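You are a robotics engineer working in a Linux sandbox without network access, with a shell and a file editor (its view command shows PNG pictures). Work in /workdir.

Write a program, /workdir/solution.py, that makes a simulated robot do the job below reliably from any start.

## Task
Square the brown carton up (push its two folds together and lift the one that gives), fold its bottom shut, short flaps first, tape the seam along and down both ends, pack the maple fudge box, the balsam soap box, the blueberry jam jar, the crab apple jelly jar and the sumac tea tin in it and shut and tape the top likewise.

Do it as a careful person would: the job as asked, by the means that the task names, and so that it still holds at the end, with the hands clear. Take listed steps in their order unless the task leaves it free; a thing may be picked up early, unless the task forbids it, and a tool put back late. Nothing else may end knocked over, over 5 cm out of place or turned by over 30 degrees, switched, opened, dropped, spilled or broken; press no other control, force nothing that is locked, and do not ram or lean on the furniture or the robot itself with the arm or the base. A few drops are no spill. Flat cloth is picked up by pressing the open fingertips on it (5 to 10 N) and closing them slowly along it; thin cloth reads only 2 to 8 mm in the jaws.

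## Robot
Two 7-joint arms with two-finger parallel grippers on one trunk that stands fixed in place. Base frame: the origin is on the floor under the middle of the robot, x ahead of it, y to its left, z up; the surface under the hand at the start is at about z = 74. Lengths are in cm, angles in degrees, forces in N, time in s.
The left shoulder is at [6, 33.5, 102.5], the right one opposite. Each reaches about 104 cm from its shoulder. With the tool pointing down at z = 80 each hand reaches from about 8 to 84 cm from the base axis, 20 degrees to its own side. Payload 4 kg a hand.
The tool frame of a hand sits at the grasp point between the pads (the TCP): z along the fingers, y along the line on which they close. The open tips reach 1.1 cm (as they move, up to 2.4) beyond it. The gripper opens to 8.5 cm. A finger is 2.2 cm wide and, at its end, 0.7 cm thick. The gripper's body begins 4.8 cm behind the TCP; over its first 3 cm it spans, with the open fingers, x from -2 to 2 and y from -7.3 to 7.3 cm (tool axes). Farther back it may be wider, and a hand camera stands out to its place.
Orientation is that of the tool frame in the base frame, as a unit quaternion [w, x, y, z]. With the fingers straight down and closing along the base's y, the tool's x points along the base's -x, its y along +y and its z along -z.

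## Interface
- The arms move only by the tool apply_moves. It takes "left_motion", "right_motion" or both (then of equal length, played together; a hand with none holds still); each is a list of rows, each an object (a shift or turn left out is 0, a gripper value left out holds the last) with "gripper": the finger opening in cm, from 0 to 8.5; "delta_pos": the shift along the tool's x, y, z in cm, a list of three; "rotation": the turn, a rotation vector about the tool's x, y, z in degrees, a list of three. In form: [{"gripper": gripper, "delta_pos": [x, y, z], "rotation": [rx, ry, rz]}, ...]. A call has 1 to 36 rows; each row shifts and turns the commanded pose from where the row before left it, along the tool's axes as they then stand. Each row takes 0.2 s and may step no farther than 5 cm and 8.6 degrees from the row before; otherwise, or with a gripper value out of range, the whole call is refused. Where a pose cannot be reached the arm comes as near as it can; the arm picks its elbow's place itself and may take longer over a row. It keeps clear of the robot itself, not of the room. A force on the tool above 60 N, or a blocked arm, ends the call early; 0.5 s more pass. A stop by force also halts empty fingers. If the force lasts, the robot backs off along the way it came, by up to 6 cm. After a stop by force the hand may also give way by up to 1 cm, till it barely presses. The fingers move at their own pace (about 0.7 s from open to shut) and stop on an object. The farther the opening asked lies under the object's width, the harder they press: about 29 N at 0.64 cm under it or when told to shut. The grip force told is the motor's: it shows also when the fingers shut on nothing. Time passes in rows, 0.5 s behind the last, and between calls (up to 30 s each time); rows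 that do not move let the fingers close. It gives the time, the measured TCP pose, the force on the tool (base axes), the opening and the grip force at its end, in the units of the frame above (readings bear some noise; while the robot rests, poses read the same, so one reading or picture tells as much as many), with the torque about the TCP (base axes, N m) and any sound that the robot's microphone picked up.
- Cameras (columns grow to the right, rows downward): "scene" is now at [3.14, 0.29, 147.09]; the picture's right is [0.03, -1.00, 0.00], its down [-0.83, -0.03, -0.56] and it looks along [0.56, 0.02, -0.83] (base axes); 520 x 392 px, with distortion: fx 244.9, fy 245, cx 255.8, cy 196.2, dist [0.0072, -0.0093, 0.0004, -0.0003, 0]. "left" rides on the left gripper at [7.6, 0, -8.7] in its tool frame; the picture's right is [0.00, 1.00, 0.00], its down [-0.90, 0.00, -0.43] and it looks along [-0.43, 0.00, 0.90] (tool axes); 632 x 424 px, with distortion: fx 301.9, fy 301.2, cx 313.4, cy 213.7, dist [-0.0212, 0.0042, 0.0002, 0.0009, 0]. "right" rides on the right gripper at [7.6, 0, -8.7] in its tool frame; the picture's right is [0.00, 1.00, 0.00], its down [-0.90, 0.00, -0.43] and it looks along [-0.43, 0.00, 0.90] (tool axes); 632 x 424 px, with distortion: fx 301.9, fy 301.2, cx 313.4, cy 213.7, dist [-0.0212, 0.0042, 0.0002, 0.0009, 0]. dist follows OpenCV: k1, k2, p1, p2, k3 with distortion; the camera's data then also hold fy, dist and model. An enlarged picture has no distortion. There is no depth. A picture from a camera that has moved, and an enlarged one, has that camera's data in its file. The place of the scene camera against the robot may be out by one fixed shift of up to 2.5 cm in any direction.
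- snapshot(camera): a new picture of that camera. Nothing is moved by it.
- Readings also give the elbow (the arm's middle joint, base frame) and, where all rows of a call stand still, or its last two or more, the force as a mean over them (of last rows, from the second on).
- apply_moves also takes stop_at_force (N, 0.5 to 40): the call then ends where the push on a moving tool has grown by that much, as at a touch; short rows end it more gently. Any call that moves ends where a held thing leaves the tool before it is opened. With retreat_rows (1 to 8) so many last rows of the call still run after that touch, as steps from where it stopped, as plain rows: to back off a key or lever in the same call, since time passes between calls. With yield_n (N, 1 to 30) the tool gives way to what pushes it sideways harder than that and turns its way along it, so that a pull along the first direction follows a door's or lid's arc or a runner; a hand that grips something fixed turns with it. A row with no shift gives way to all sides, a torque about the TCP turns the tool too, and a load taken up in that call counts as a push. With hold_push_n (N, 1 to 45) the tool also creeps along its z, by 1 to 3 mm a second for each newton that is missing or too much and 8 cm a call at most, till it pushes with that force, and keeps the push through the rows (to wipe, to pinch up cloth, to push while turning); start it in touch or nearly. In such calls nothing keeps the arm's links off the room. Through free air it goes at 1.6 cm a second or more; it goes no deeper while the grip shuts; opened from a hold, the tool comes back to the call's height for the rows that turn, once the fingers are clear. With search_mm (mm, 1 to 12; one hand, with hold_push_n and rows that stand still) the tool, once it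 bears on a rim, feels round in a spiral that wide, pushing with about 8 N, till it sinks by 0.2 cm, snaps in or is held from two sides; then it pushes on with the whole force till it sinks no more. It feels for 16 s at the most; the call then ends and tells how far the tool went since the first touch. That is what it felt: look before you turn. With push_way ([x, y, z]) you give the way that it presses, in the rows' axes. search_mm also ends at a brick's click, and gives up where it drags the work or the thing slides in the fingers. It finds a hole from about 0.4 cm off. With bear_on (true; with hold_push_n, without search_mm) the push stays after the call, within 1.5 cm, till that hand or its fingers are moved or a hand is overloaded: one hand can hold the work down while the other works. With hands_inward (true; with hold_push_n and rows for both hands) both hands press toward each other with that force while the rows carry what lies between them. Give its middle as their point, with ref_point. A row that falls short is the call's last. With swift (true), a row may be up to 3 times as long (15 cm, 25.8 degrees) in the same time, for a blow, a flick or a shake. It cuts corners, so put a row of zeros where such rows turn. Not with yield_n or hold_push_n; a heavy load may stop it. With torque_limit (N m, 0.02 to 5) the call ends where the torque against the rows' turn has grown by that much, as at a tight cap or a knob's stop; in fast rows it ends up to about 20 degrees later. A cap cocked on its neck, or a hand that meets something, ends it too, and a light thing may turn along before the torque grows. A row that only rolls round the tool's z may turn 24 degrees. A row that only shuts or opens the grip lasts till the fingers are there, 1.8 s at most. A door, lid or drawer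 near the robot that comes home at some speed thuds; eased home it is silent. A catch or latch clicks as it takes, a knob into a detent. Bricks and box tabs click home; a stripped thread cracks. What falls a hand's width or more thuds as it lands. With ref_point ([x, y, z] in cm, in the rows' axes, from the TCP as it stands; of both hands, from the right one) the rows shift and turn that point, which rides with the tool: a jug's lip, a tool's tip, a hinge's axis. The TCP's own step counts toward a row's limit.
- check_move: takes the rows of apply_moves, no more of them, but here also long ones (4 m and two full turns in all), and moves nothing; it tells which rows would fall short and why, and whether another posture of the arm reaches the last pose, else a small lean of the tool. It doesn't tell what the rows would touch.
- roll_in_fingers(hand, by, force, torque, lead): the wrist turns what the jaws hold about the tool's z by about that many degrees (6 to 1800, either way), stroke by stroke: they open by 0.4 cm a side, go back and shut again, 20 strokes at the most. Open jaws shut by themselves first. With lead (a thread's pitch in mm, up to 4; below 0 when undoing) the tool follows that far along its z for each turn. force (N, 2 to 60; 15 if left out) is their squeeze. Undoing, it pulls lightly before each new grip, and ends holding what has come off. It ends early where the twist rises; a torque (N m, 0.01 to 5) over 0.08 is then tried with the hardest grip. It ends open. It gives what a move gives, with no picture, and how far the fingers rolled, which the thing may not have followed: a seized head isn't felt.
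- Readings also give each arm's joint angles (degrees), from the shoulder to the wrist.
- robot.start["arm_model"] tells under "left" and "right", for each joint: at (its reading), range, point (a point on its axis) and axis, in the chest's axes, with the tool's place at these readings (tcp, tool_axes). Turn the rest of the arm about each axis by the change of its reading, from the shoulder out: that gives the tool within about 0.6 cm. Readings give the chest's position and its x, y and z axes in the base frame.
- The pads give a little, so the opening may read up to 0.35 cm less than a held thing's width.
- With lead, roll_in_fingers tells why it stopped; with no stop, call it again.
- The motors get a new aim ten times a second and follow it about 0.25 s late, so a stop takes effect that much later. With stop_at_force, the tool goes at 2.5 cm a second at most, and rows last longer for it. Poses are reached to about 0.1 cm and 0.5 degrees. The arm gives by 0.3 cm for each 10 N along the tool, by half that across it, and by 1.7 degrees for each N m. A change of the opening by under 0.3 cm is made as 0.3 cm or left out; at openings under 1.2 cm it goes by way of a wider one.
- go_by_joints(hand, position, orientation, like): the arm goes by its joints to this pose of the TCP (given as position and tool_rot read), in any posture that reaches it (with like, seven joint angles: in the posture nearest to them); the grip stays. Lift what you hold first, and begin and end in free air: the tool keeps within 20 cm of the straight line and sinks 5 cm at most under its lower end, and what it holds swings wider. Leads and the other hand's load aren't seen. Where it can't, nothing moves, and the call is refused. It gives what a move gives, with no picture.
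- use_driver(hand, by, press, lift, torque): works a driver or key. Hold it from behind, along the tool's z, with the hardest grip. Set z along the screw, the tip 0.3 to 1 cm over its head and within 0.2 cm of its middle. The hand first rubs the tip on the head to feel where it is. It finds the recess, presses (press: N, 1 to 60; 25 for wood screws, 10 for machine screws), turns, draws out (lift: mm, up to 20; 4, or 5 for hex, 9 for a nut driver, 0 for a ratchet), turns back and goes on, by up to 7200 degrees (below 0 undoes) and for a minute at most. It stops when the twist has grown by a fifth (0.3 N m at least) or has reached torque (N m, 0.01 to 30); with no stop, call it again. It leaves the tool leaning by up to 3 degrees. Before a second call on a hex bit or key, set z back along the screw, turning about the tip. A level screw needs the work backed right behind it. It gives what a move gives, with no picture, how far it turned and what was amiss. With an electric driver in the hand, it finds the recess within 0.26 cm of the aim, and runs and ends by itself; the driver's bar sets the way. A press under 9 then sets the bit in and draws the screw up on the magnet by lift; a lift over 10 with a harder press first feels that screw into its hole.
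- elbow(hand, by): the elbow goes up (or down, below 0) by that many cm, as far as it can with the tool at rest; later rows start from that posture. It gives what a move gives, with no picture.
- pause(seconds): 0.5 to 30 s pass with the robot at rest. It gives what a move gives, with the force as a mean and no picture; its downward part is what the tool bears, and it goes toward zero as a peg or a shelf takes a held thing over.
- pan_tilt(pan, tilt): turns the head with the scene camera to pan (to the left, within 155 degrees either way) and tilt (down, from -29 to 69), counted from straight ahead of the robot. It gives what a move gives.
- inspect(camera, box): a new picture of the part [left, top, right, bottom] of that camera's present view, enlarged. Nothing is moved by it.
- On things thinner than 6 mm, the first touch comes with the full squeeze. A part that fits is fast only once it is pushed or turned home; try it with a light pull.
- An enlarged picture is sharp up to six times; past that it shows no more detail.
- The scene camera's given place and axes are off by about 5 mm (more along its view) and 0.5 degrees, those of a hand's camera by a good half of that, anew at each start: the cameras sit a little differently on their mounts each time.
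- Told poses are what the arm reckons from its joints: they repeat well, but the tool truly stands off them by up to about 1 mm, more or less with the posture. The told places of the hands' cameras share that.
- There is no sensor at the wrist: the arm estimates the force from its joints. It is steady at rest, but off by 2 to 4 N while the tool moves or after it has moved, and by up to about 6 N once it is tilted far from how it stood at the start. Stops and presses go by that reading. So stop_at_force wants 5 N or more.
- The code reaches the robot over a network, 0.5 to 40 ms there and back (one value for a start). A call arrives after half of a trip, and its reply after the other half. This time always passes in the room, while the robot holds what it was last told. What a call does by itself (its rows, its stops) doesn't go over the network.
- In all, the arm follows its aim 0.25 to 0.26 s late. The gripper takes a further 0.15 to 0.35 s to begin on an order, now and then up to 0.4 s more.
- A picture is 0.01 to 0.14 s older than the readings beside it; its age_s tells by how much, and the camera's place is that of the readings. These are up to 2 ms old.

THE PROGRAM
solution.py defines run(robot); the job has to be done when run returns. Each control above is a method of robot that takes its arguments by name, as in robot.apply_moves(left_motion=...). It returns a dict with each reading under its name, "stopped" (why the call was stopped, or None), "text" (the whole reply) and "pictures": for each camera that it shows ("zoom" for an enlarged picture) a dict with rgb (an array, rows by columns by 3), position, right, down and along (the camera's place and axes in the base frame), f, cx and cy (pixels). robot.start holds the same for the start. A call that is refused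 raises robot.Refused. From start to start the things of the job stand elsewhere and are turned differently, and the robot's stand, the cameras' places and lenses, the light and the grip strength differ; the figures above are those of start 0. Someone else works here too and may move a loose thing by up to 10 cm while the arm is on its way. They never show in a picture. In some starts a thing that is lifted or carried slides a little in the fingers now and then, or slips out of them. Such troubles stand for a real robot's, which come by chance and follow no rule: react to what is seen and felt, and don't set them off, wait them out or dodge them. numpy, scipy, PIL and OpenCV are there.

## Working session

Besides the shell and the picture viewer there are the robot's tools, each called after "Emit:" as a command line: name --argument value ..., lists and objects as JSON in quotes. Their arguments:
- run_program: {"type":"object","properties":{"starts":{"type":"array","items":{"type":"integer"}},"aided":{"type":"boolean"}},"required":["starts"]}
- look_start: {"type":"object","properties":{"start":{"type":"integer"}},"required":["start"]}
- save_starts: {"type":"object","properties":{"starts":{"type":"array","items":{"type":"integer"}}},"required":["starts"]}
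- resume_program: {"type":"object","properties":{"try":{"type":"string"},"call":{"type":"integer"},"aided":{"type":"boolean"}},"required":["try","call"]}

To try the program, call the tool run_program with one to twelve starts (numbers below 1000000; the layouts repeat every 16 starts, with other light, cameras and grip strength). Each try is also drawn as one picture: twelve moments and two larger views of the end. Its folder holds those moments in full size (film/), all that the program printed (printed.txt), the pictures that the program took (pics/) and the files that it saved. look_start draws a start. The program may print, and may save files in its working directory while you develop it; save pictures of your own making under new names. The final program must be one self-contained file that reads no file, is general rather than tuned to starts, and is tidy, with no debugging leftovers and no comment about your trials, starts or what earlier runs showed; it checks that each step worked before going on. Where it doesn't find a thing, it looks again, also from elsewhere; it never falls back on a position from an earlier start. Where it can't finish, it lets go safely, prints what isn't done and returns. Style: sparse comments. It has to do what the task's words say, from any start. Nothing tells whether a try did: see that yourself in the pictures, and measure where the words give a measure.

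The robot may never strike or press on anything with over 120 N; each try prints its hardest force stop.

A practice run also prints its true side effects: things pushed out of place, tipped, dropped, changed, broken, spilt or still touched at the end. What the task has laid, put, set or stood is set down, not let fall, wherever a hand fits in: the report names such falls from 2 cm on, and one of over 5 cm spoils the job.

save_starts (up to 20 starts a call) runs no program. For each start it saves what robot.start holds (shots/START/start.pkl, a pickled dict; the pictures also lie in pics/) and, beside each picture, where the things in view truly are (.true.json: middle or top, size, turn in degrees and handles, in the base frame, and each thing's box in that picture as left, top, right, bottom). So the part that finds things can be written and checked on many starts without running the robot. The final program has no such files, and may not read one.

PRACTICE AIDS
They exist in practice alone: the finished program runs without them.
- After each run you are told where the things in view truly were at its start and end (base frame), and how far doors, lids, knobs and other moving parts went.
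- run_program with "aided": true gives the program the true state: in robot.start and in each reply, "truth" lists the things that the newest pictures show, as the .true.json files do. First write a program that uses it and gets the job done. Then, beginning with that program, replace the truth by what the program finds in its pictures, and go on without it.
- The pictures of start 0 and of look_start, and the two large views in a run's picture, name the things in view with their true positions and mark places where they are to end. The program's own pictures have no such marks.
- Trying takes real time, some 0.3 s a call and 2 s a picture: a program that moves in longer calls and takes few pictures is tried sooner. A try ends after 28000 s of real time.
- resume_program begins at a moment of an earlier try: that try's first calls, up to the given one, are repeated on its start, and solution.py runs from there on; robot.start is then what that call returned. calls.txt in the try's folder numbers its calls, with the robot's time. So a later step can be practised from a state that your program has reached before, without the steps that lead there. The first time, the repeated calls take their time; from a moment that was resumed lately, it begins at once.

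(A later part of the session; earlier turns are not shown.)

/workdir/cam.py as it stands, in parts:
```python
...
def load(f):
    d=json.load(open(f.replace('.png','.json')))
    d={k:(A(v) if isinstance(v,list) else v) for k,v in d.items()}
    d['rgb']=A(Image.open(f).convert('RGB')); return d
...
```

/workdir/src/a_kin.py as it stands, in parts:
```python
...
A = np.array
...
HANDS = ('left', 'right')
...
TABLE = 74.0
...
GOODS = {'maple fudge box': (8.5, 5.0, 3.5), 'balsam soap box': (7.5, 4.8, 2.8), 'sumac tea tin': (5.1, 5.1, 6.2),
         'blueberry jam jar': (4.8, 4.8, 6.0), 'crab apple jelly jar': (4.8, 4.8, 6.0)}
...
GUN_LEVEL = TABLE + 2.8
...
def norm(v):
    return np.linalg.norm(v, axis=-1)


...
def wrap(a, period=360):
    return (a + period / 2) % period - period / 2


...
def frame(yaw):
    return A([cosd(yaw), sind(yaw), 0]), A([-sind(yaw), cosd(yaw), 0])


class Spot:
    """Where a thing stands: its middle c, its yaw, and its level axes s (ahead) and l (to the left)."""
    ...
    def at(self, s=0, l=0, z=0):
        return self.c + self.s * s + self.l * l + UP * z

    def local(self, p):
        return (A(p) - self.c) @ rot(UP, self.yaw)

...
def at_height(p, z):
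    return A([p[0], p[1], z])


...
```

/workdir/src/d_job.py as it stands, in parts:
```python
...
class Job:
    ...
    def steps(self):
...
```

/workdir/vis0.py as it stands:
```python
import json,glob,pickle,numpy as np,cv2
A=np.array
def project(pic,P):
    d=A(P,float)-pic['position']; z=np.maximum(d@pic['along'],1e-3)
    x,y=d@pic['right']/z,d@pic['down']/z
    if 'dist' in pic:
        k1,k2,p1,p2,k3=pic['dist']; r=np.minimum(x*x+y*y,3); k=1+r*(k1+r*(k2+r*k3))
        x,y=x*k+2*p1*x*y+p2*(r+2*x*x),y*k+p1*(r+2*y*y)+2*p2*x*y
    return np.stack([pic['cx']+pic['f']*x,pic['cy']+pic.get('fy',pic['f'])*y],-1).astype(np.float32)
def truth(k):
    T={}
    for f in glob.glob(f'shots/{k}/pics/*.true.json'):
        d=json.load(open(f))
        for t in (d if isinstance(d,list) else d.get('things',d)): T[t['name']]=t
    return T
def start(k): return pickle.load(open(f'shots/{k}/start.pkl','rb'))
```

```bash
cd /workdir && (python3 mock.py 2 4 5 6 8 9 > /tmp/a.txt & python3 mock.py 10 11 12 13 14 15 > /tmp/b.txt; wait; cat /tmp/a.txt /tmp/b.txt | grep -v "'low': 6.2")
python3 - <<'E'
import vis0
for k in range(16):
    T=vis0.truth(k); c=T['brown carton']
    print(k,[round(x) for x in c['centre'][:2]],round(c['yaw']+90),' '.join('%s(%.0f,%.0f,%.0f)'%(n[:3],*T[n]['centre'][:2],T[n]['yaw']) for n in T if n!='brown carton' and 'brown' not in n))
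E
```

```text
2 FAIL packing: the work is out of reach work [ 49.5 -14.2] 12 calls 178 rows 1052 swings 56 cpu 8 bals[62, 13]>[61, 19]
     shutting the bottom {'arms': -2.0}
     taping the bottom {'arms': -1.7}
4 ok work [ 48.  -12.4] 15 calls 274 rows 1649 swings 72 cpu 11 bals[58, 2]>[60, 13] suma[44, 0]>[31, 9] blue[35, 0]>[43, 25] mapl[46, 14]>[55, 24]
     shutting the bottom {'arms': -2.0}
     taping the bottom {'arms': -1.7}
     packing {'-strain': -5.7}
     shutting the top {'arms': -2.1}
     taping the top {'arms': -1.7}
5 ok work [ 48.  -12.4] 15 calls 249 rows 1554 swings 74 cpu 10 bals[65, -1]>[68, 8]
     shutting the bottom {'arms': -2.0}
     taping the bottom {'arms': -1.7}
     packing {'-strain': -5.8}
     shutting the top {'arms': -2.1}
     taping the top {'arms': -1.7}
6 ok work [ 48.  -12.4] 15 calls 242 rows 1541 swings 67 cpu 10 bals[58, 16]>[65, 17]
     shutting the bottom {'arms': -2.0}
     taping the bottom {'arms': -1.7}
     packing {'-strain': -5.8}
     shutting the top {'arms': -2.1}
     taping the top {'arms': -1.7}
8 FAIL folding the first short flap: the work is out of reach work [ 48.  -12.4] 15 calls 55 rows 192 swings 13 cpu 1 suma[52, -2]>[71, 3] bals[61, 3]>[63, 12] mapl[51, 16]>[51, 19]
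     making room {'-strain': -2.7}
9 ok work [43.3 -6.7] 25 calls 276 rows 1613 swings 77 cpu 12 bals[47, 13]>[52, 23] blue[26, 8]>[26, 12] suma[59, 11]>[61, 13]
     shutting the bottom {'arms': -2.0}
     taping the bottom {'arms': -1.7, '-strain': -2.7, 'leaf': -0.6}
     shutting the top {'arms': -2.1}
     taping the top {'arms': -1.7, '-strain': -2.7, 'leaf': -5.0}
10 FAIL packing: the work is out of reach work [ 48.5 -13. ] 14 calls 198 rows 1124 swings 58 cpu 9 suma[53, -4]>[57, 17] blue[40, -1]>[40, 26] bals[62, 8]>[69, 16]
     shutting the bottom {'arms': -2.0}
     taping the bottom {'arms': -1.7}
11 ok work [ 47.7 -12. ] 16 calls 246 rows 1540 swings 71 cpu 10 crab[38, 16]>[35, 17]
     shutting the bottom {'arms': -2.0}
     taping the bottom {'arms': -1.7}
     packing {'-strain': -5.0}
     shutting the top {'arms': -2.1}
     taping the top {'arms': -1.7, 'leaf': 1.7}
12 ok work [42.5 -5.8] 26 calls 262 rows 1614 swings 72 cpu 11 crab[49, 12]>[55, 18] mapl[41, 22]>[68, 28]
     shutting the bottom {'arms': -2.0}
     taping the bottom {'arms': -1.7, '-strain': -3.4, 'leaf': -0.1}
     turning the carton over {'-strain': -2.2}
     shutting the top {'arms': -2.1}
     taping the top {'arms': -1.7, '-strain': -3.3, 'leaf': -5.0}
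13 ok work [ 48.  -12.4] 15 calls 246 rows 1574 swings 71 cpu 10 bals[47, 1]>[59, 16]
     shutting the bottom {'arms': -2.0}
     taping the bottom {'arms': -1.7}
     packing {'-strain': -5.8}
     shutting the top {'arms': -2.1}
     taping the top {'arms': -1.7}
14 ok work [45.9 -9.9] 19 calls 230 rows 1525 swings 64 cpu 10
     shutting the bottom {'arms': -2.0}
     taping the bottom {'arms': -1.7, 'leaf': -0.3}
     turning the carton over {'-strain': -2.5}
     packing {'-strain': -3.4}
     shutting the top {'arms': -2.1}
     taping the top {'arms': -1.7, 'leaf': -5.0}
15 ok work [ 48.  -12.4] 15 calls 232 rows 1517 swings 66 cpu 10
     shutting the bottom {'arms': -2.0}
     taping the bottom {'arms': -1.7}
     packing {'-strain': -5.8}
     shutting the top {'arms': -2.1}
     taping the top {'arms': -1.7}
0 [59, -20] 22 map(45,24,29) bal(66,4,119) blu(52,8,-66) cra(39,13,104) sum(41,0,-105)
1 [37, -24] 0 map(46,-2,-1) bal(28,15,148) blu(21,-5,-84) cra(32,-8,72) sum(54,-11,-91) red(39,-68,5) car(78,-33,-90)
2 [52, -4] 0 map(54,32,-145) bal(62,13,171) blu(44,33,-3) cra(42,19,61) sum(72,20,93) red(54,-48,5)
3 [42, -9] 8 map(35,29,-59) bal(60,12,-168) blu(24,19,-79) cra(47,18,51) sum(34,17,-160) car(80,-14,-94)
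4 [38, -20] -6 map(46,14,-22) bal(58,2,-158) blu(35,0,162) cra(35,20,-158) sum(44,-0,-43) red(48,-60,13) car(83,-24,-98)
5 [42, -10] 7 map(57,29,145) bal(65,-1,-159) blu(41,12,54) cra(36,26,-113) sum(58,17,-21)
6 [52, -4] -19 map(45,27,107) bal(58,16,133) blu(47,15,153) cra(38,32,-179) sum(58,26,27)
7 [42, -10] 0 map(49,8,-24) bal(49,29,-76) blu(62,16,-51) cra(29,28,13) sum(28,8,-94) car(83,-18,-90)
8 [34, -12] 10 map(51,16,-129) bal(61,3,-82) blu(34,9,-43) cra(25,14,13) sum(52,-2,65) car(77,-36,-96)
9 [45, -6] -7 map(39,22,-175) bal(47,13,-97) blu(26,8,78) cra(28,23,-141) sum(59,11,-121) car(72,-18,-106)
10 [52, -20] 0 map(46,16,119) bal(62,8,-139) blu(40,-1,-109) cra(72,4,136) sum(53,-4,-91)
11 [45, -2] -3 map(44,25,-27) bal(30,29,-100) blu(51,36,178) cra(38,16,-103) sum(65,20,143) car(78,-14,-85)
12 [35, -4] -2 map(41,22,74) bal(55,30,51) blu(39,33,-48) cra(49,12,147) sum(31,21,37) car(72,-4,-96)
13 [39, -18] 0 map(45,15,25) bal(47,1,0) blu(31,14,-13) cra(33,23,47) sum(38,4,153) car(79,-11,-87)
14 [42, -2] -4 map(55,31,92) bal(53,20,-37) blu(21,8,-47) cra(28,32,-4) sum(44,33,-143) car(72,-26,-105)
15 [48, -1] 19 map(52,32,12) bal(41,26,-176) blu(53,18,-142) cra(36,36,20) sum(67,14,-160)
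```

```bash
cd /workdir && ls runs | tail -5; ls runs/041_start7 runs/041_start7/pics | head -40; cat shots/7/pics/000_scene.true.json | python3 -c "
import json,sys
d=json.load(sys.stdin)
for t in (d if isinstance(d,list) else d.get('things',d)): print(t)"; tail -20 runs/041_start7/printed.txt; cat shots/7/pics/000_scene.json
```

```text
037_start7
038_start7
039_start7
040_start2
041_start7
runs/041_start7:
calls.txt
film
film.png
pics
printed.txt
solution.py

runs/041_start7/pics:
118_scene.json
118_scene.png
123_scene.json
123_scene.png
125_scene.json
125_scene.png
127_scene.json
127_scene.png
129_scene.json
129_scene.png
131_scene.json
131_scene.png
133_scene.json
133_scene.png
135_scene.json
135_scene.png
137_scene.json
137_scene.png
139_scene.json
139_scene.png
{'name': 'brown carton', 'centre': [42.0, -9.5, 74.2], 'size': [24.0, 10.1, 0.4], 'yaw': -90.0, 'tilt': 0, 'foot_top_z': [74.0, 74.3]}
{'name': 'maple fudge box', 'centre': [49.1, 7.8, 75.7], 'size': [8.5, 5.0, 3.5], 'yaw': -24.0, 'tilt': 0, 'foot_top_z': [74.0, 77.5], 'box': [234, 177, 256, 202]}
{'name': 'brown carton inside', 'top': [37.5, -9.5, 82.8], 'size': [22.8, 15.8], 'yaw': -90.0}
{'name': 'balsam soap box', 'centre': [48.7, 28.8, 75.4], 'size': [7.5, 4.8, 2.8], 'yaw': -76.0, 'tilt': 0, 'foot_top_z': [74.0, 76.8], 'box': [183, 180, 203, 195]}
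{'name': 'blueberry jam jar', 'centre': [61.5, 16.0, 77.0], 'size': [4.8, 4.8, 6.0], 'yaw': -51.0, 'tilt': 0, 'foot_top_z': [74.0, 80.0], 'box': [223, 154, 235, 170]}
{'name': 'crab apple jelly jar', 'centre': [28.8, 28.1, 77.0], 'size': [4.8, 4.8, 6.0], 'yaw': 13.0, 'tilt': 0, 'foot_top_z': [74.0, 80.0], 'box': [172, 224, 190, 241]}
{'name': 'sumac tea tin', 'centre': [28.4, 7.9, 77.1], 'size': [5.1, 5.1, 6.2], 'yaw': -94.0, 'tilt': 0, 'foot_top_z': [74.0, 80.2], 'box': [230, 227, 245, 248]}
{'name': 'brown carton back top flap', 'centre': [51.4, -26.5, 75.2], 'handles': [[54.8, -26.5, 75.2]], 'moves': 'turns', 'axis': [0.0, 1.0, 0.0], 'pivot': [47.1, -26.5, 75.2], 'now': 0.0, 'shut_open': [90.0, 0.0], 'box': [301, 181, 362, 203]}
{'name': 'brown carton front top flap', 'centre': [51.4, -9.5, 74.2], 'handles': [[54.9, -9.5, 74.2]], 'moves': 'turns', 'axis': [0.0, -1.0, 0.0], 'pivot': [47.1, -9.5, 74.2], 'now': 0.0, 'shut_open': [90.0, 0.0], 'box': [260, 179, 301, 200]}
{'name': 'brown carton left top flap', 'centre': [51.0, -6.0, 74.9], 'handles': [[54.5, -6.0, 74.9]], 'moves': 'turns', 'axis': [0.0, 1.0, -0.03], 'pivot': [46.7, -6.0, 74.9], 'now': 0.0, 'shut_open': [90.0, 0.0], 'box': [258, 180, 300, 200]}
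{'name': 'brown carton back wall', 'centre': [42.0, -26.5, 75.2], 'moves': 'turns', 'axis': [-1.0, 0.0, 0.0], 'pivot': [42.0, -38.5, 75.0], 'now': 178.0, 'shut_open': [90.0, 0.0], 'box': [301, 199, 368, 228]}
{'name': 'brown carton left wall', 'centre': [42.0, -6.0, 74.9], 'moves': 'turns', 'axis': [-1.0, 0.0, 0.0], 'pivot': [42.0, -14.5, 75.0], 'now': 2.0, 'shut_open': [90.0, 0.0], 'box': [256, 197, 301, 222]}
{'name': 'brown carton back bottom flap', 'centre': [32.6, -26.5, 75.2], 'handles': [[29.1, -30.4, 75.2]], 'moves': 'turns', 'axis': [0.0, -1.0, 0.0], 'pivot': [36.9, -26.5, 75.2], 'now': 0.0, 'shut_open': [90.0, 0.0], 'box': [302, 222, 371, 251]}
{'name': 'brown carton front bottom flap', 'centre': [32.6, -9.5, 74.2], 'handles': [[29.1, -5.6, 74.2]], 'moves': 'turns', 'axis': [0.0, 1.0, 0.0], 'pivot': [36.9, -9.5, 74.2], 'now': 0.0, 'shut_open': [90.0, 0.0], 'box': [255, 223, 321, 247]}
{'name': 'brown carton left bottom flap', 'centre': [33.0, -6.0, 74.9], 'handles': [[29.5, -8.7, 75.0]], 'moves': 'turns', 'axis': [0.0, -1.0, 0.03], 'pivot': [37.3, -6.0, 74.9], 'now': 0.0, 'shut_open': [90.0, 0.0], 'box': [255, 219, 301, 244]}
{'name': 'carton leaflet', 'centre': [82.9, -18.0, 87.3], 'size': [42.0, 19.3, 26.5], 'yaw': -90.0, 'tilt': 0, 'foot_top_z': [74.0, 100.5], 'box': [261, 73, 373, 154]}
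on edge t=203 [42.0, -11.6, 87.6] -165.0 90 bbf=-2 btf=1 bw=92 fbf=0 lbf=90 ltf=0 lw=88 rbf=90 rw=88 FL [0.2 0.2 5.2] FR [ 1.1 -0.6  2.7]
5 t=204 [42.0, -11.6, 87.6] -165.0 90 bbf=-2 btf=1 bw=92 fbf=5 lbf=90 ltf=0 lw=88 rbf=90 rw=88 FL [-0.1  1.5  9. ] FR [ 1.3 -1.1  2.7]
10 t=206 [42.0, -11.7, 87.6] -165.0 90 bbf=-2 btf=2 bw=92 fbf=9 lbf=89 ltf=0 lw=88 rbf=90 rw=88 FL [-0.5  2.5  9.2] FR [ 1.2 -1.1  2.7]
15 t=207 [42.0, -11.9, 87.6] -165.0 90 bbf=-2 btf=3 bw=92 fbf=12 lbf=89 ltf=0 lw=88 rbf=90 rw=88 FL [-1.5  2.8  9. ] FR [ 1.3 -1.1  2.6]
20 t=208 [42.1, -12.0, 87.6] -165.0 90 bbf=-2 btf=4 bw=92 fbf=16 lbf=89 ltf=0 lw=88 rbf=90 rw=88 FL [-1.6  2.6 10.1] FR [ 1.3 -1.1  2.6]
30 t=209 [42.1, -12.0, 87.6] -165.0 90 bbf=-2 btf=4 bw=92 fbf=26 lbf=89 ltf=0 lw=88 rbf=90 rw=88 FL [0.2 0.7 8.8] FR [ 1.1 -0.6  2.7]
40 t=211 [42.0, -11.9, 87.6] -165.0 90 bbf=-2 btf=3 bw=92 fbf=36 lbf=89 ltf=0 lw=88 rbf=90 rw=88 FL [ 0.  -0.2  7.4] FR [0.8 0.  2.8]
50 t=212 [42.0, -11.8, 87.6] -165.0 90 bbf=-2 btf=2 bw=92 fbf=48 lbf=89 ltf=0 lw=88 rbf=90 rw=88 FL [2.2 0.4 5.8] FR [0.8 0.  2.9]
60 t=213 [42.0, -11.8, 87.6] -165.0 90 bbf=-2 btf=2 bw=92 fbf=58 lbf=89 ltf=0 lw=88 rbf=90 rw=88 FL [0.4 0.6 5.9] FR [ 0.9 -0.1  3. ]
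{"position": [2.62, 0.66, 146.6], "right": [0.0795, -0.9968, 0.0], "down": [-0.8547, -0.0681, -0.5147], "along": [0.5131, 0.0409, -0.8574], "f": 211.6, "cx": 255.8, "cy": 196.2, "fy": 211.7, "dist": [0.0072, -0.0093, 0.0004, -0.0003, 0], "model": "radial", "age_s": 0.044}
```

```bash
cd /workdir && df -h . | tail -1; cat > src/dev_eyes.py <<'E'


EDGE = [32, 18, 34, 17, 22, 32, 30, 22, 19, 19, 33, 23, 21, 18, 19, 28]


class Eyes:
    """Truth."""

    def __init__(self, robot, hands):
        self.robot, self.hands, self.T, self.edge = robot, hands, {}, None

    def see(self, kind, *cams):
        T = {}
        for cam in cams:
            r = self.robot.inspect(camera='scene', box=cam) if isinstance(cam, list) else self.robot.snapshot(camera=cam)
            T.update({t['name']: t for t in r.get('truth', [])})
            keep(kind, r, T)
        self.T.update(T)
        return T

    def survey(self):
        for pan in (-40, 20, -12):
            self.robot.pan_tilt(pan=pan, tilt=55)
            self.see('survey', 'scene')
        T = self.T
        json.dump(T, open('survey.json', 'w'))
        c = T['brown carton']['centre']
        fronts = [(59, -20), (37, -24), (52, -4), (42, -9, 8), (38, -20), (42, -10, 7), (52, -4, -19), (42, -10, 0), (34, -12), (45, -6), (52, -20), (45, -2), (35, -4), (39, -18), (42, -2), (48, -1)]
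        jars = [(39, 13), (32, -8), (42, 19), (47, 18), (35, 20), (36, 26), (38, 32), (29, 28), (25, 14), (28, 23), (72, 4), (38, 16), (49, 12), (33, 23), (28, 32), (36, 36)]
        k = int(np.argmin([norm(A(f[:2]) - c[:2]) + norm(A(j) - T['crab apple jelly jar']['centre'][:2]) for f, j in zip(fronts, jars)]))
        self.edge = EDGE[k]
        L = None
        if 'carton leaflet' in T:
            L = Spot(at_height(T['carton leaflet']['centre'], TABLE), T['carton leaflet']['yaw'] + 90)
            L = Spot(L.at(-9.65), L.yaw)
        return self.edge, L, self._flat(), self._gun(), {n: self._good(n) for n in GOODS}

    def _flat(self):
        c = self.T['brown carton']
        front = Spot(at_height(c['centre'], TABLE), c['yaw'] + 90)
        return Spot(front.at(l=-8.5), front.yaw)

    def _gun(self):
        g = Spot(at_height(self.T['red tape gun']['centre'], GUN_LEVEL), self.T['red tape gun']['yaw'])
        return Spot(g.at(-8.9, -1.67), g.yaw)

    def _good(self, n, prior=None):
        t = self.T[n]
        period = 180 if GOODS[n][0] > GOODS[n][1] else None
        yaw = t['yaw'] if prior is None else prior.yaw + (wrap(t['yaw'] - prior.yaw, 180) if period else 0)
        return Spot(at_height(t['centre'], TABLE), yaw)

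    def on_table(self, p):
        return np.minimum(p[:, 0] - self.edge, max(38, max(self.T[n]['centre'][1] for n in GOODS) + 8) - p[:, 1])

    def goods(self, goods):
        self.see('goods', 'scene')
        return {n: self._good(n, s) for n, s in goods.items()}

    def good(self, name, prior):
        self.see('good ' + name, 'left', 'scene')
        return self._good(name, prior)

    def flat(self, prior):
        self.see('flat', 'left', 'right', 'scene')
        return self._flat()

    def gun(self, prior):
        self.see('gun', 'right', 'scene')
        return self._gun()

    def carton(self, prior, state, held=False):
        self.see('carton %s%s' % (state, ' held' * held), [200, 90, 400, 290])
        c = self.see('cartonwide', 'scene').get('brown carton') or self.T['brown carton']
        yaw = prior.yaw + wrap(c['yaw'] - prior.yaw, 180)
        found = min((Spot(at_height(c['centre'], prior.c[2]) + side * 8.67 * frame(yaw)[1], yaw) for side in (1, -1)),
                    key=lambda s: norm(s.c - prior.c))
        log('carton', state, 'off prior', prior.local(found.c).round(1), round(found.yaw - prior.yaw, 1))
        return found

    def gun_in_hand(self):
        self.see('inhand', 'right')
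E
cat > src/dev_run.py <<'E'


import base64, json, pickle, sys, time, traceback
LOG = open('log.txt', 'w')
KEPT = []
CALLS = [0]


def log(*a):
    print(*a, file=LOG, flush=True)


def keep(kind, r, T=None):
    for cam, pic in r['pictures'].items():
        pic = dict(pic)
        pic['png'] = cv2.imencode('.png', pic.pop('rgb')[..., ::-1])[1].tobytes()
        with open('data.pkl', 'ab') as f:
            pickle.dump({'kind': kind, 'cam': cam, 'call': CALLS[0], 'pic': pic, 'truth': r.get('truth'),
                         'now': {k: v for k, v in r.items() if k not in ('pictures', 'truth', 'text')}}, f)


def brief(truth):
    T = {t['name'].replace('brown carton ', ''): t for t in truth or []}
    c = T.get('brown carton')
    ab = lambda n: ''.join(w[0] for w in n.split())
    return (('%s %s/%s ' % (c['centre'], round(c['yaw']), c['tilt']) if c else '') +
            ' '.join('%s=%.0f' % (ab(n), t['now']) for n, t in sorted(T.items()) if 'now' in t and ('lap' in n or n == 'left wall')))


class Counted:
    def __init__(self, robot):
        self._r, self.start, self.Refused, self.step = robot, robot.start, robot.Refused, -1

    def __getattr__(self, name):
        f = getattr(self._r, name)

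        def call(**kw):
            CALLS[0] += 1
            where = [fr for fr in traceback.extract_stack()[:-1] if fr.name not in ('move', 'go', 'swing', 'grip', 'bear', 'lift_off', 'roll', 'travel', 'see', 'park')][-1]
            try:
                r = f(**kw)
            except self.Refused as e:
                log(CALLS[0], name, 'REFUSED', str(e)[:150])
                raise
            hs = [h for h in HANDS if h + '_motion' in kw or kw.get('hand') == h]
            text = ' '.join('%s%s F%s g%.1f/%.0f' % (h[0], np.round(r[h + '_position'], 1).tolist(), np.round(r[h + '_force']).astype(int).tolist(), r[h + '_finger_gap'], r[h + '_grip_force']) for h in hs).replace(', ', ',')
            log(CALLS[0], 't%.0f' % r['time_s'], '%s:%d' % (where.name, where.lineno), name[:4], text, r.get('stopped') or '', r.get('heard') or '',
                *[k for k in r if 'reach' in k], brief(r.get('truth')) if not hs or (self.step in TRUTH) else '')
            if name == 'apply_moves' and self.step in SNAP:
                CALLS[0] += 1
                s = self._r.inspect(camera='scene', box=BOX) if BOX else self._r.snapshot(camera='scene')
                log('   ', CALLS[0], brief(s.get('truth')))
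            return r
        return call


def run(robot):
    robot = Counted(robot)
    job = Job(robot)
    if STATE:
        st = pickle.loads(base64.b64decode(STATE))
        CALLS[0] = st['calls']
        fix = lambda v: Spot(*v[1:]) if isinstance(v, tuple) and isinstance(v[0], str) and v[0] == 'Spot' else {k: fix(x) for k, x in v.items()} if isinstance(v, dict) else v
        job.__dict__.update(fix(st['job'])); job.eyes.__dict__.update(fix(st['eyes']))
        job.hands.blocks, job.hands.aim = st['blocks'], st['aim']
    for i, (name, step) in enumerate(job.steps()):
        if not FIRST <= i <= LAST:
            continue
        robot.step = i
        flat = lambda v: ('Spot', v.c, v.yaw) if isinstance(v, Spot) else {k: flat(x) for k, x in v.items()} if isinstance(v, dict) else v
        part = lambda o: flat({k: v for k, v in o.__dict__.items() if k not in ('hands', 'eyes', 'robot')})
        pickle.dump({'calls': CALLS[0], 'job': part(job), 'eyes': part(job.eyes), 'blocks': job.hands.blocks, 'aim': job.hands.aim}, open('state%d.pkl' % i, 'wb'))
        log('=== step', i, name, 'after call', CALLS[0])
        try:
            job.do(step) if hasattr(job, 'do') else step()
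        except (Trouble, robot.Refused) as trouble:
            print('Stopped in step', i, name, ':', trouble, 'line', traceback.extract_tb(sys.exc_info()[2])[-2].lineno, 'call', CALLS[0])
            break
    else:
        i += 1
        pickle.dump({'calls': CALLS[0], 'job': part(job), 'eyes': part(job.eyes), 'blocks': job.hands.blocks, 'aim': job.hands.aim}, open('state%d.pkl' % (LAST + 1), 'wb'))
        print('done; calls', CALLS[0], 'cpu %.0f' % time.process_time())
    robot.snapshot(camera='scene')
E
cat > b.py <<'E'
#!/usr/bin/env python3
"""b.py [final] [eyes=dev|real] [from=RUN:STEP] [last=N] [snap=1,2] [box=l,t,r,b]"""
import sys,glob,pickle,base64,ast
o=dict(a.split('=') if '=' in a else (a,1) for a in sys.argv[1:])
rd=lambda f:open('src/'+f).read()
if 'final' in o: s=rd('a_kin.py')+rd('b_hands.py')+rd('c_eyes.py')+rd('d_job.py')
else:
    e=rd('dev_eyes.py') if o.get('eyes','real')=='dev' else rd('c_eyes.py')+rd('dev_check.py')
    s=rd('a_kin.py')+rd('b_hands.py')+e+rd('d_job.py')+rd('dev_run.py')
    state,first=None,0
    if 'from' in o:
        run,first=o['from'].split(':'); first=int(first); d=sorted(glob.glob(f'runs/{run}*'))[-1]
        raw=open(f'{d}/state{first}.pkl','rb').read(); state=base64.b64encode(raw).decode()
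        print('resume',d,'call',pickle.loads(raw)['calls'])
    ints=lambda k:[int(x) for x in o[k].split(',')] if k in o else []
    s+=f"\n\nSTATE={state!r}\nFIRST,LAST={first},{int(o.get('last',99))}\nSNAP={ints('snap')}\nTRUTH={ints('truth')}\nBOX={ints('box')}\n"
ast.parse(s); open('solution.py','w').write(s)
E
chmod +x b.py; ./b.py eyes=dev truth=2,3,4,5,6,7,8,9,10
```

```text
/dev/vda        252G  1.7G   80G   3% /
```

Emit:
run_program --starts '[7]' --aided true

```text
start 7: the program crashed; ended at 34 s after 6 calls; force stops 0; side effects: none; picture: runs/042_start7/film.png
truly, at the start (base frame, cm): brown carton middle [42.0, -9.5, 74.2], turned -90.0 degrees; maple fudge box middle [49.1, 7.8, 75.7], turned -24.0 degrees; brown carton inside top [37.5, -9.5, 82.8], turned -90.0 degrees; balsam soap box middle [48.7, 28.8, 75.4], turned -76.0 degrees; blueberry jam jar middle [61.5, 16.0, 77.0], turned -51.0 degrees; crab apple jelly jar middle [28.8, 28.1, 77.0], turned 13.0 degrees; sumac tea tin middle [28.4, 7.9, 77.1], turned -94.0 degrees; brown carton back top flap middle [51.4, -26.5, 75.2], turned to 0.0 degrees (shut 90.0, open 0.0); brown carton front top flap middle [51.4, -9.5, 74.2], turned to 0.0 degrees (shut 90.0, open 0.0); brown carton left top flap middle [51.0, -6.0, 74.9], turned to 0.0 degrees (shut 90.0, open 0.0); brown carton back wall middle [42.0, -26.5, 75.2], turned to 178.0 degrees (shut 90.0, open 0.0); brown carton left wall middle [42.0, -6.0, 74.9], turned to 2.0 degrees (shut 90.0, open 0.0); brown carton back bottom flap middle [32.6, -26.5, 75.2], turned to 0.0 degrees (shut 90.0, open 0.0); brown carton front bottom flap middle [32.6, -9.5, 74.2], turned to 0.0 degrees (shut 90.0, open 0.0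); brown carton left bottom flap middle [33.0, -6.0, 74.9], turned to 0.0 degrees (shut 90.0, open 0.0); carton leaflet middle [82.9, -18.0, 87.3], turned -90.0 degrees
truly, at the end (base frame, cm): brown carton middle [42.0, -9.5, 74.2], turned -90.0 degrees; maple fudge box middle [49.1, 7.8, 75.7], turned -24.0 degrees; brown carton inside top [37.5, -9.5, 82.8], turned -90.0 degrees; balsam soap box middle [48.7, 28.8, 75.4], turned -76.0 degrees; blueberry jam jar middle [61.5, 16.0, 77.0], turned -51.0 degrees; crab apple jelly jar middle [28.8, 28.1, 77.0], turned 13.0 degrees; sumac tea tin middle [28.4, 7.9, 77.1], turned -94.0 degrees; red tape gun middle [43.8, -52.8, 76.9], turned 5.0 degrees; brown carton right bottom flap middle [33.0, -30.0, 74.5], turned to -0.0 degrees (shut 90.0, open 0.0); brown carton right wall middle [42.0, -30.0, 74.5], turned to 2.0 degrees (shut 90.0, open 0.0); brown carton back bottom flap middle [32.6, -26.5, 75.2], turned to 0.0 degrees (shut 90.0, open 0.0); brown carton back wall middle [42.0, -26.5, 75.2], turned to 178.0 degrees (shut 90.0, open 0.0); brown carton right top flap middle [51.0, -30.0, 74.5], turned to -0.0 degrees (shut 90.0, open 0.0); brown carton back top flap middle [51.4, -26.5, 75.2], turned to 0.0 degrees (shut 90.0, open 0.0)
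truly, parts that move: brown carton back top flap turns from 90 (shut) to 0 (open) degrees: 0 at the start, 0 to 0 on the way, 0 at the end; brown carton front top flap turns from 90 (shut) to 0 (open) degrees: 0 at the start, 0 to 0 on the way, 0 at the end; brown carton left top flap turns from 90 (shut) to 0 (open) degrees: 0 at the start, 0 to 0 on the way, 0 at the end; brown carton back wall turns from 90 (shut) to 0 (open) degrees: 178 at the start, 178 to 178 on the way, 178 at the end; brown carton left wall turns from 90 (shut) to 0 (open) degrees: 2 at the start, 2 to 2 on the way, 2 at the end; brown carton back bottom flap turns from 90 (shut) to 0 (open) degrees: 0 at the start, 0 to 0 on the way, 0 at the end; brown carton front bottom flap turns from 90 (shut) to 0 (open) degrees: 0 at the start, 0 to 0 on the way, 0 at the end; brown carton left bottom flap turns from 90 (shut) to 0 (open) degrees: 0 at the start, 0 to 0 on the way, 0 at the end
Traceback (most recent call last):
  File "solution.py", line 1169, in run
    job.do(step) if hasattr(job, 'do') else step()
                                            ~~~~^^
  File "solution.py", line 531, in survey
    self.edge, self.leaflet, self.flat, self.gun, self.goods = self.eyes.survey()
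                                                               ~~~~~~~~~~~~~~~~^^
  File "solution.py", line 427, in survey
    self.see('survey', 'scene')
    ~~~~~~~~^^^^^^^^^^^^^^^^^^^
  File "solution.py", line 418, in see
    r = self.robot.inspect(camera='scene', box=cam) if isinstance(cam, list) else self.robot.snapshot(camera=cam)
                                                                                  ~~~~~~~~~~~~~~~~~~~^^^^^^^^^^^^
  File "solution.py", line 1141, in call
    log(CALLS[0], 't%.0f' % r['time_s'], '%s:%d' % (where.name, where.lineno), name[:4], text, r.get('stopped') or '', r.get('heard') or '',
                            ~^^^^^^^^^^
KeyError: 'time_s'
```

```bash
cd /workdir && sed -i "s/'t%.0f' % r\['time_s'\]/'t%.0f' % r.get('time_s', 0)/" src/dev_run.py && ./b.py eyes=dev truth=2,3,4,5,6,7,8,9,10
```

```text
(no output)
```

Emit:
run_program --starts '[7]' --aided true

```text
start 7: the program ran to its end; ended at 826 s after 331 calls; force stops 0; side effects: none; picture: runs/043_start7/film.png
truly, at the start (base frame, cm): brown carton middle [42.0, -9.5, 74.2], turned -90.0 degrees; maple fudge box middle [49.1, 7.8, 75.7], turned -24.0 degrees; brown carton inside top [37.5, -9.5, 82.8], turned -90.0 degrees; balsam soap box middle [48.7, 28.8, 75.4], turned -76.0 degrees; blueberry jam jar middle [61.5, 16.0, 77.0], turned -51.0 degrees; crab apple jelly jar middle [28.8, 28.1, 77.0], turned 13.0 degrees; sumac tea tin middle [28.4, 7.9, 77.1], turned -94.0 degrees; brown carton back top flap middle [51.4, -26.5, 75.2], turned to 0.0 degrees (shut 90.0, open 0.0); brown carton front top flap middle [51.4, -9.5, 74.2], turned to 0.0 degrees (shut 90.0, open 0.0); brown carton left top flap middle [51.0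, -6.0, 74.9], turned to 0.0 degrees (shut 90.0, open 0.0); brown carton back wall middle [42.0, -26.5, 75.2], turned to 178.0 degrees (shut 90.0, open 0.0); brown carton left wall middle [42.0, -6.0, 74.9], turned to 2.0 degrees (shut 90.0, open 0.0); brown carton back bottom flap middle [32.6, -26.5, 75.2], turned to 0.0 degrees (shut 90.0, open 0.0); brown carton front bottom flap middle [32.6, -9.5, 74.2], turned to 0.0 degrees (shut 90.0, open 0.0); brown carton left bottom flap middle [33.0, -6.0, 74.9], turned to 0.0 degrees (shut 90.0, open 0.0); carton leaflet middle [82.9, -18.0, 87.3], turned -90.0 degrees
truly, at the end (base frame, cm): brown carton middle [46.2, -3.9, 79.2], turned 14.0 degrees; maple fudge box middle [41.3, -13.9, 76.5], turned 13.0 degrees; brown carton inside top [48.3, -12.3, 74.8], turned 14.0 degrees; balsam soap box middle [55.7, -10.7, 76.1], turned -167.0 degrees; blueberry jam jar middle [48.7, -17.6, 77.5], turned -76.0 degrees; crab apple jelly jar middle [46.0, -7.4, 77.3], turned 43.0 degrees; sumac tea tin middle [49.1, -12.1, 77.4], turned -167.0 degrees; red tape gun middle [43.8, -52.5, 76.9], turned 5.0 degrees
truly, parts that move: brown carton back top flap turns from 90 (shut) to 0 (open) degrees: 0 at the start, -0.1 to 90.3 on the way, 90.2 at the end; brown carton front top flap turns from 90 (shut) to 0 (open) degrees: 0 at the start, -0.5 to 90.3 on the way, 90.2 at the end; brown carton left top flap turns from 90 (shut) to 0 (open) degrees: 0 at the start, 0 to 127.7 on the way, 90 at the end; brown carton back wall turns from 90 (shut) to 0 (open) degrees: 178 at the start, 88 to 178 on the way, 92.3 at the end; brown carton left wall turns from 90 (shut) to 0 (open) degrees: 2 at the start, 2 to 92 on the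 way, 87.7 at the end; brown carton back bottom flap turns from 90 (shut) to 0 (open) degrees: 0 at the start, -0.4 to 90.3 on the way, 90 at the end; brown carton front bottom flap turns from 90 (shut) to 0 (open) degrees: 0 at the start, -2.4 to 90.3 on the way, 90 at the end; brown carton left bottom flap turns from 90 (shut) to 0 (open) degrees: 0 at the start, 0 to 137.9 on the way, 89.7 at the end
done; calls 330 cpu 11
```

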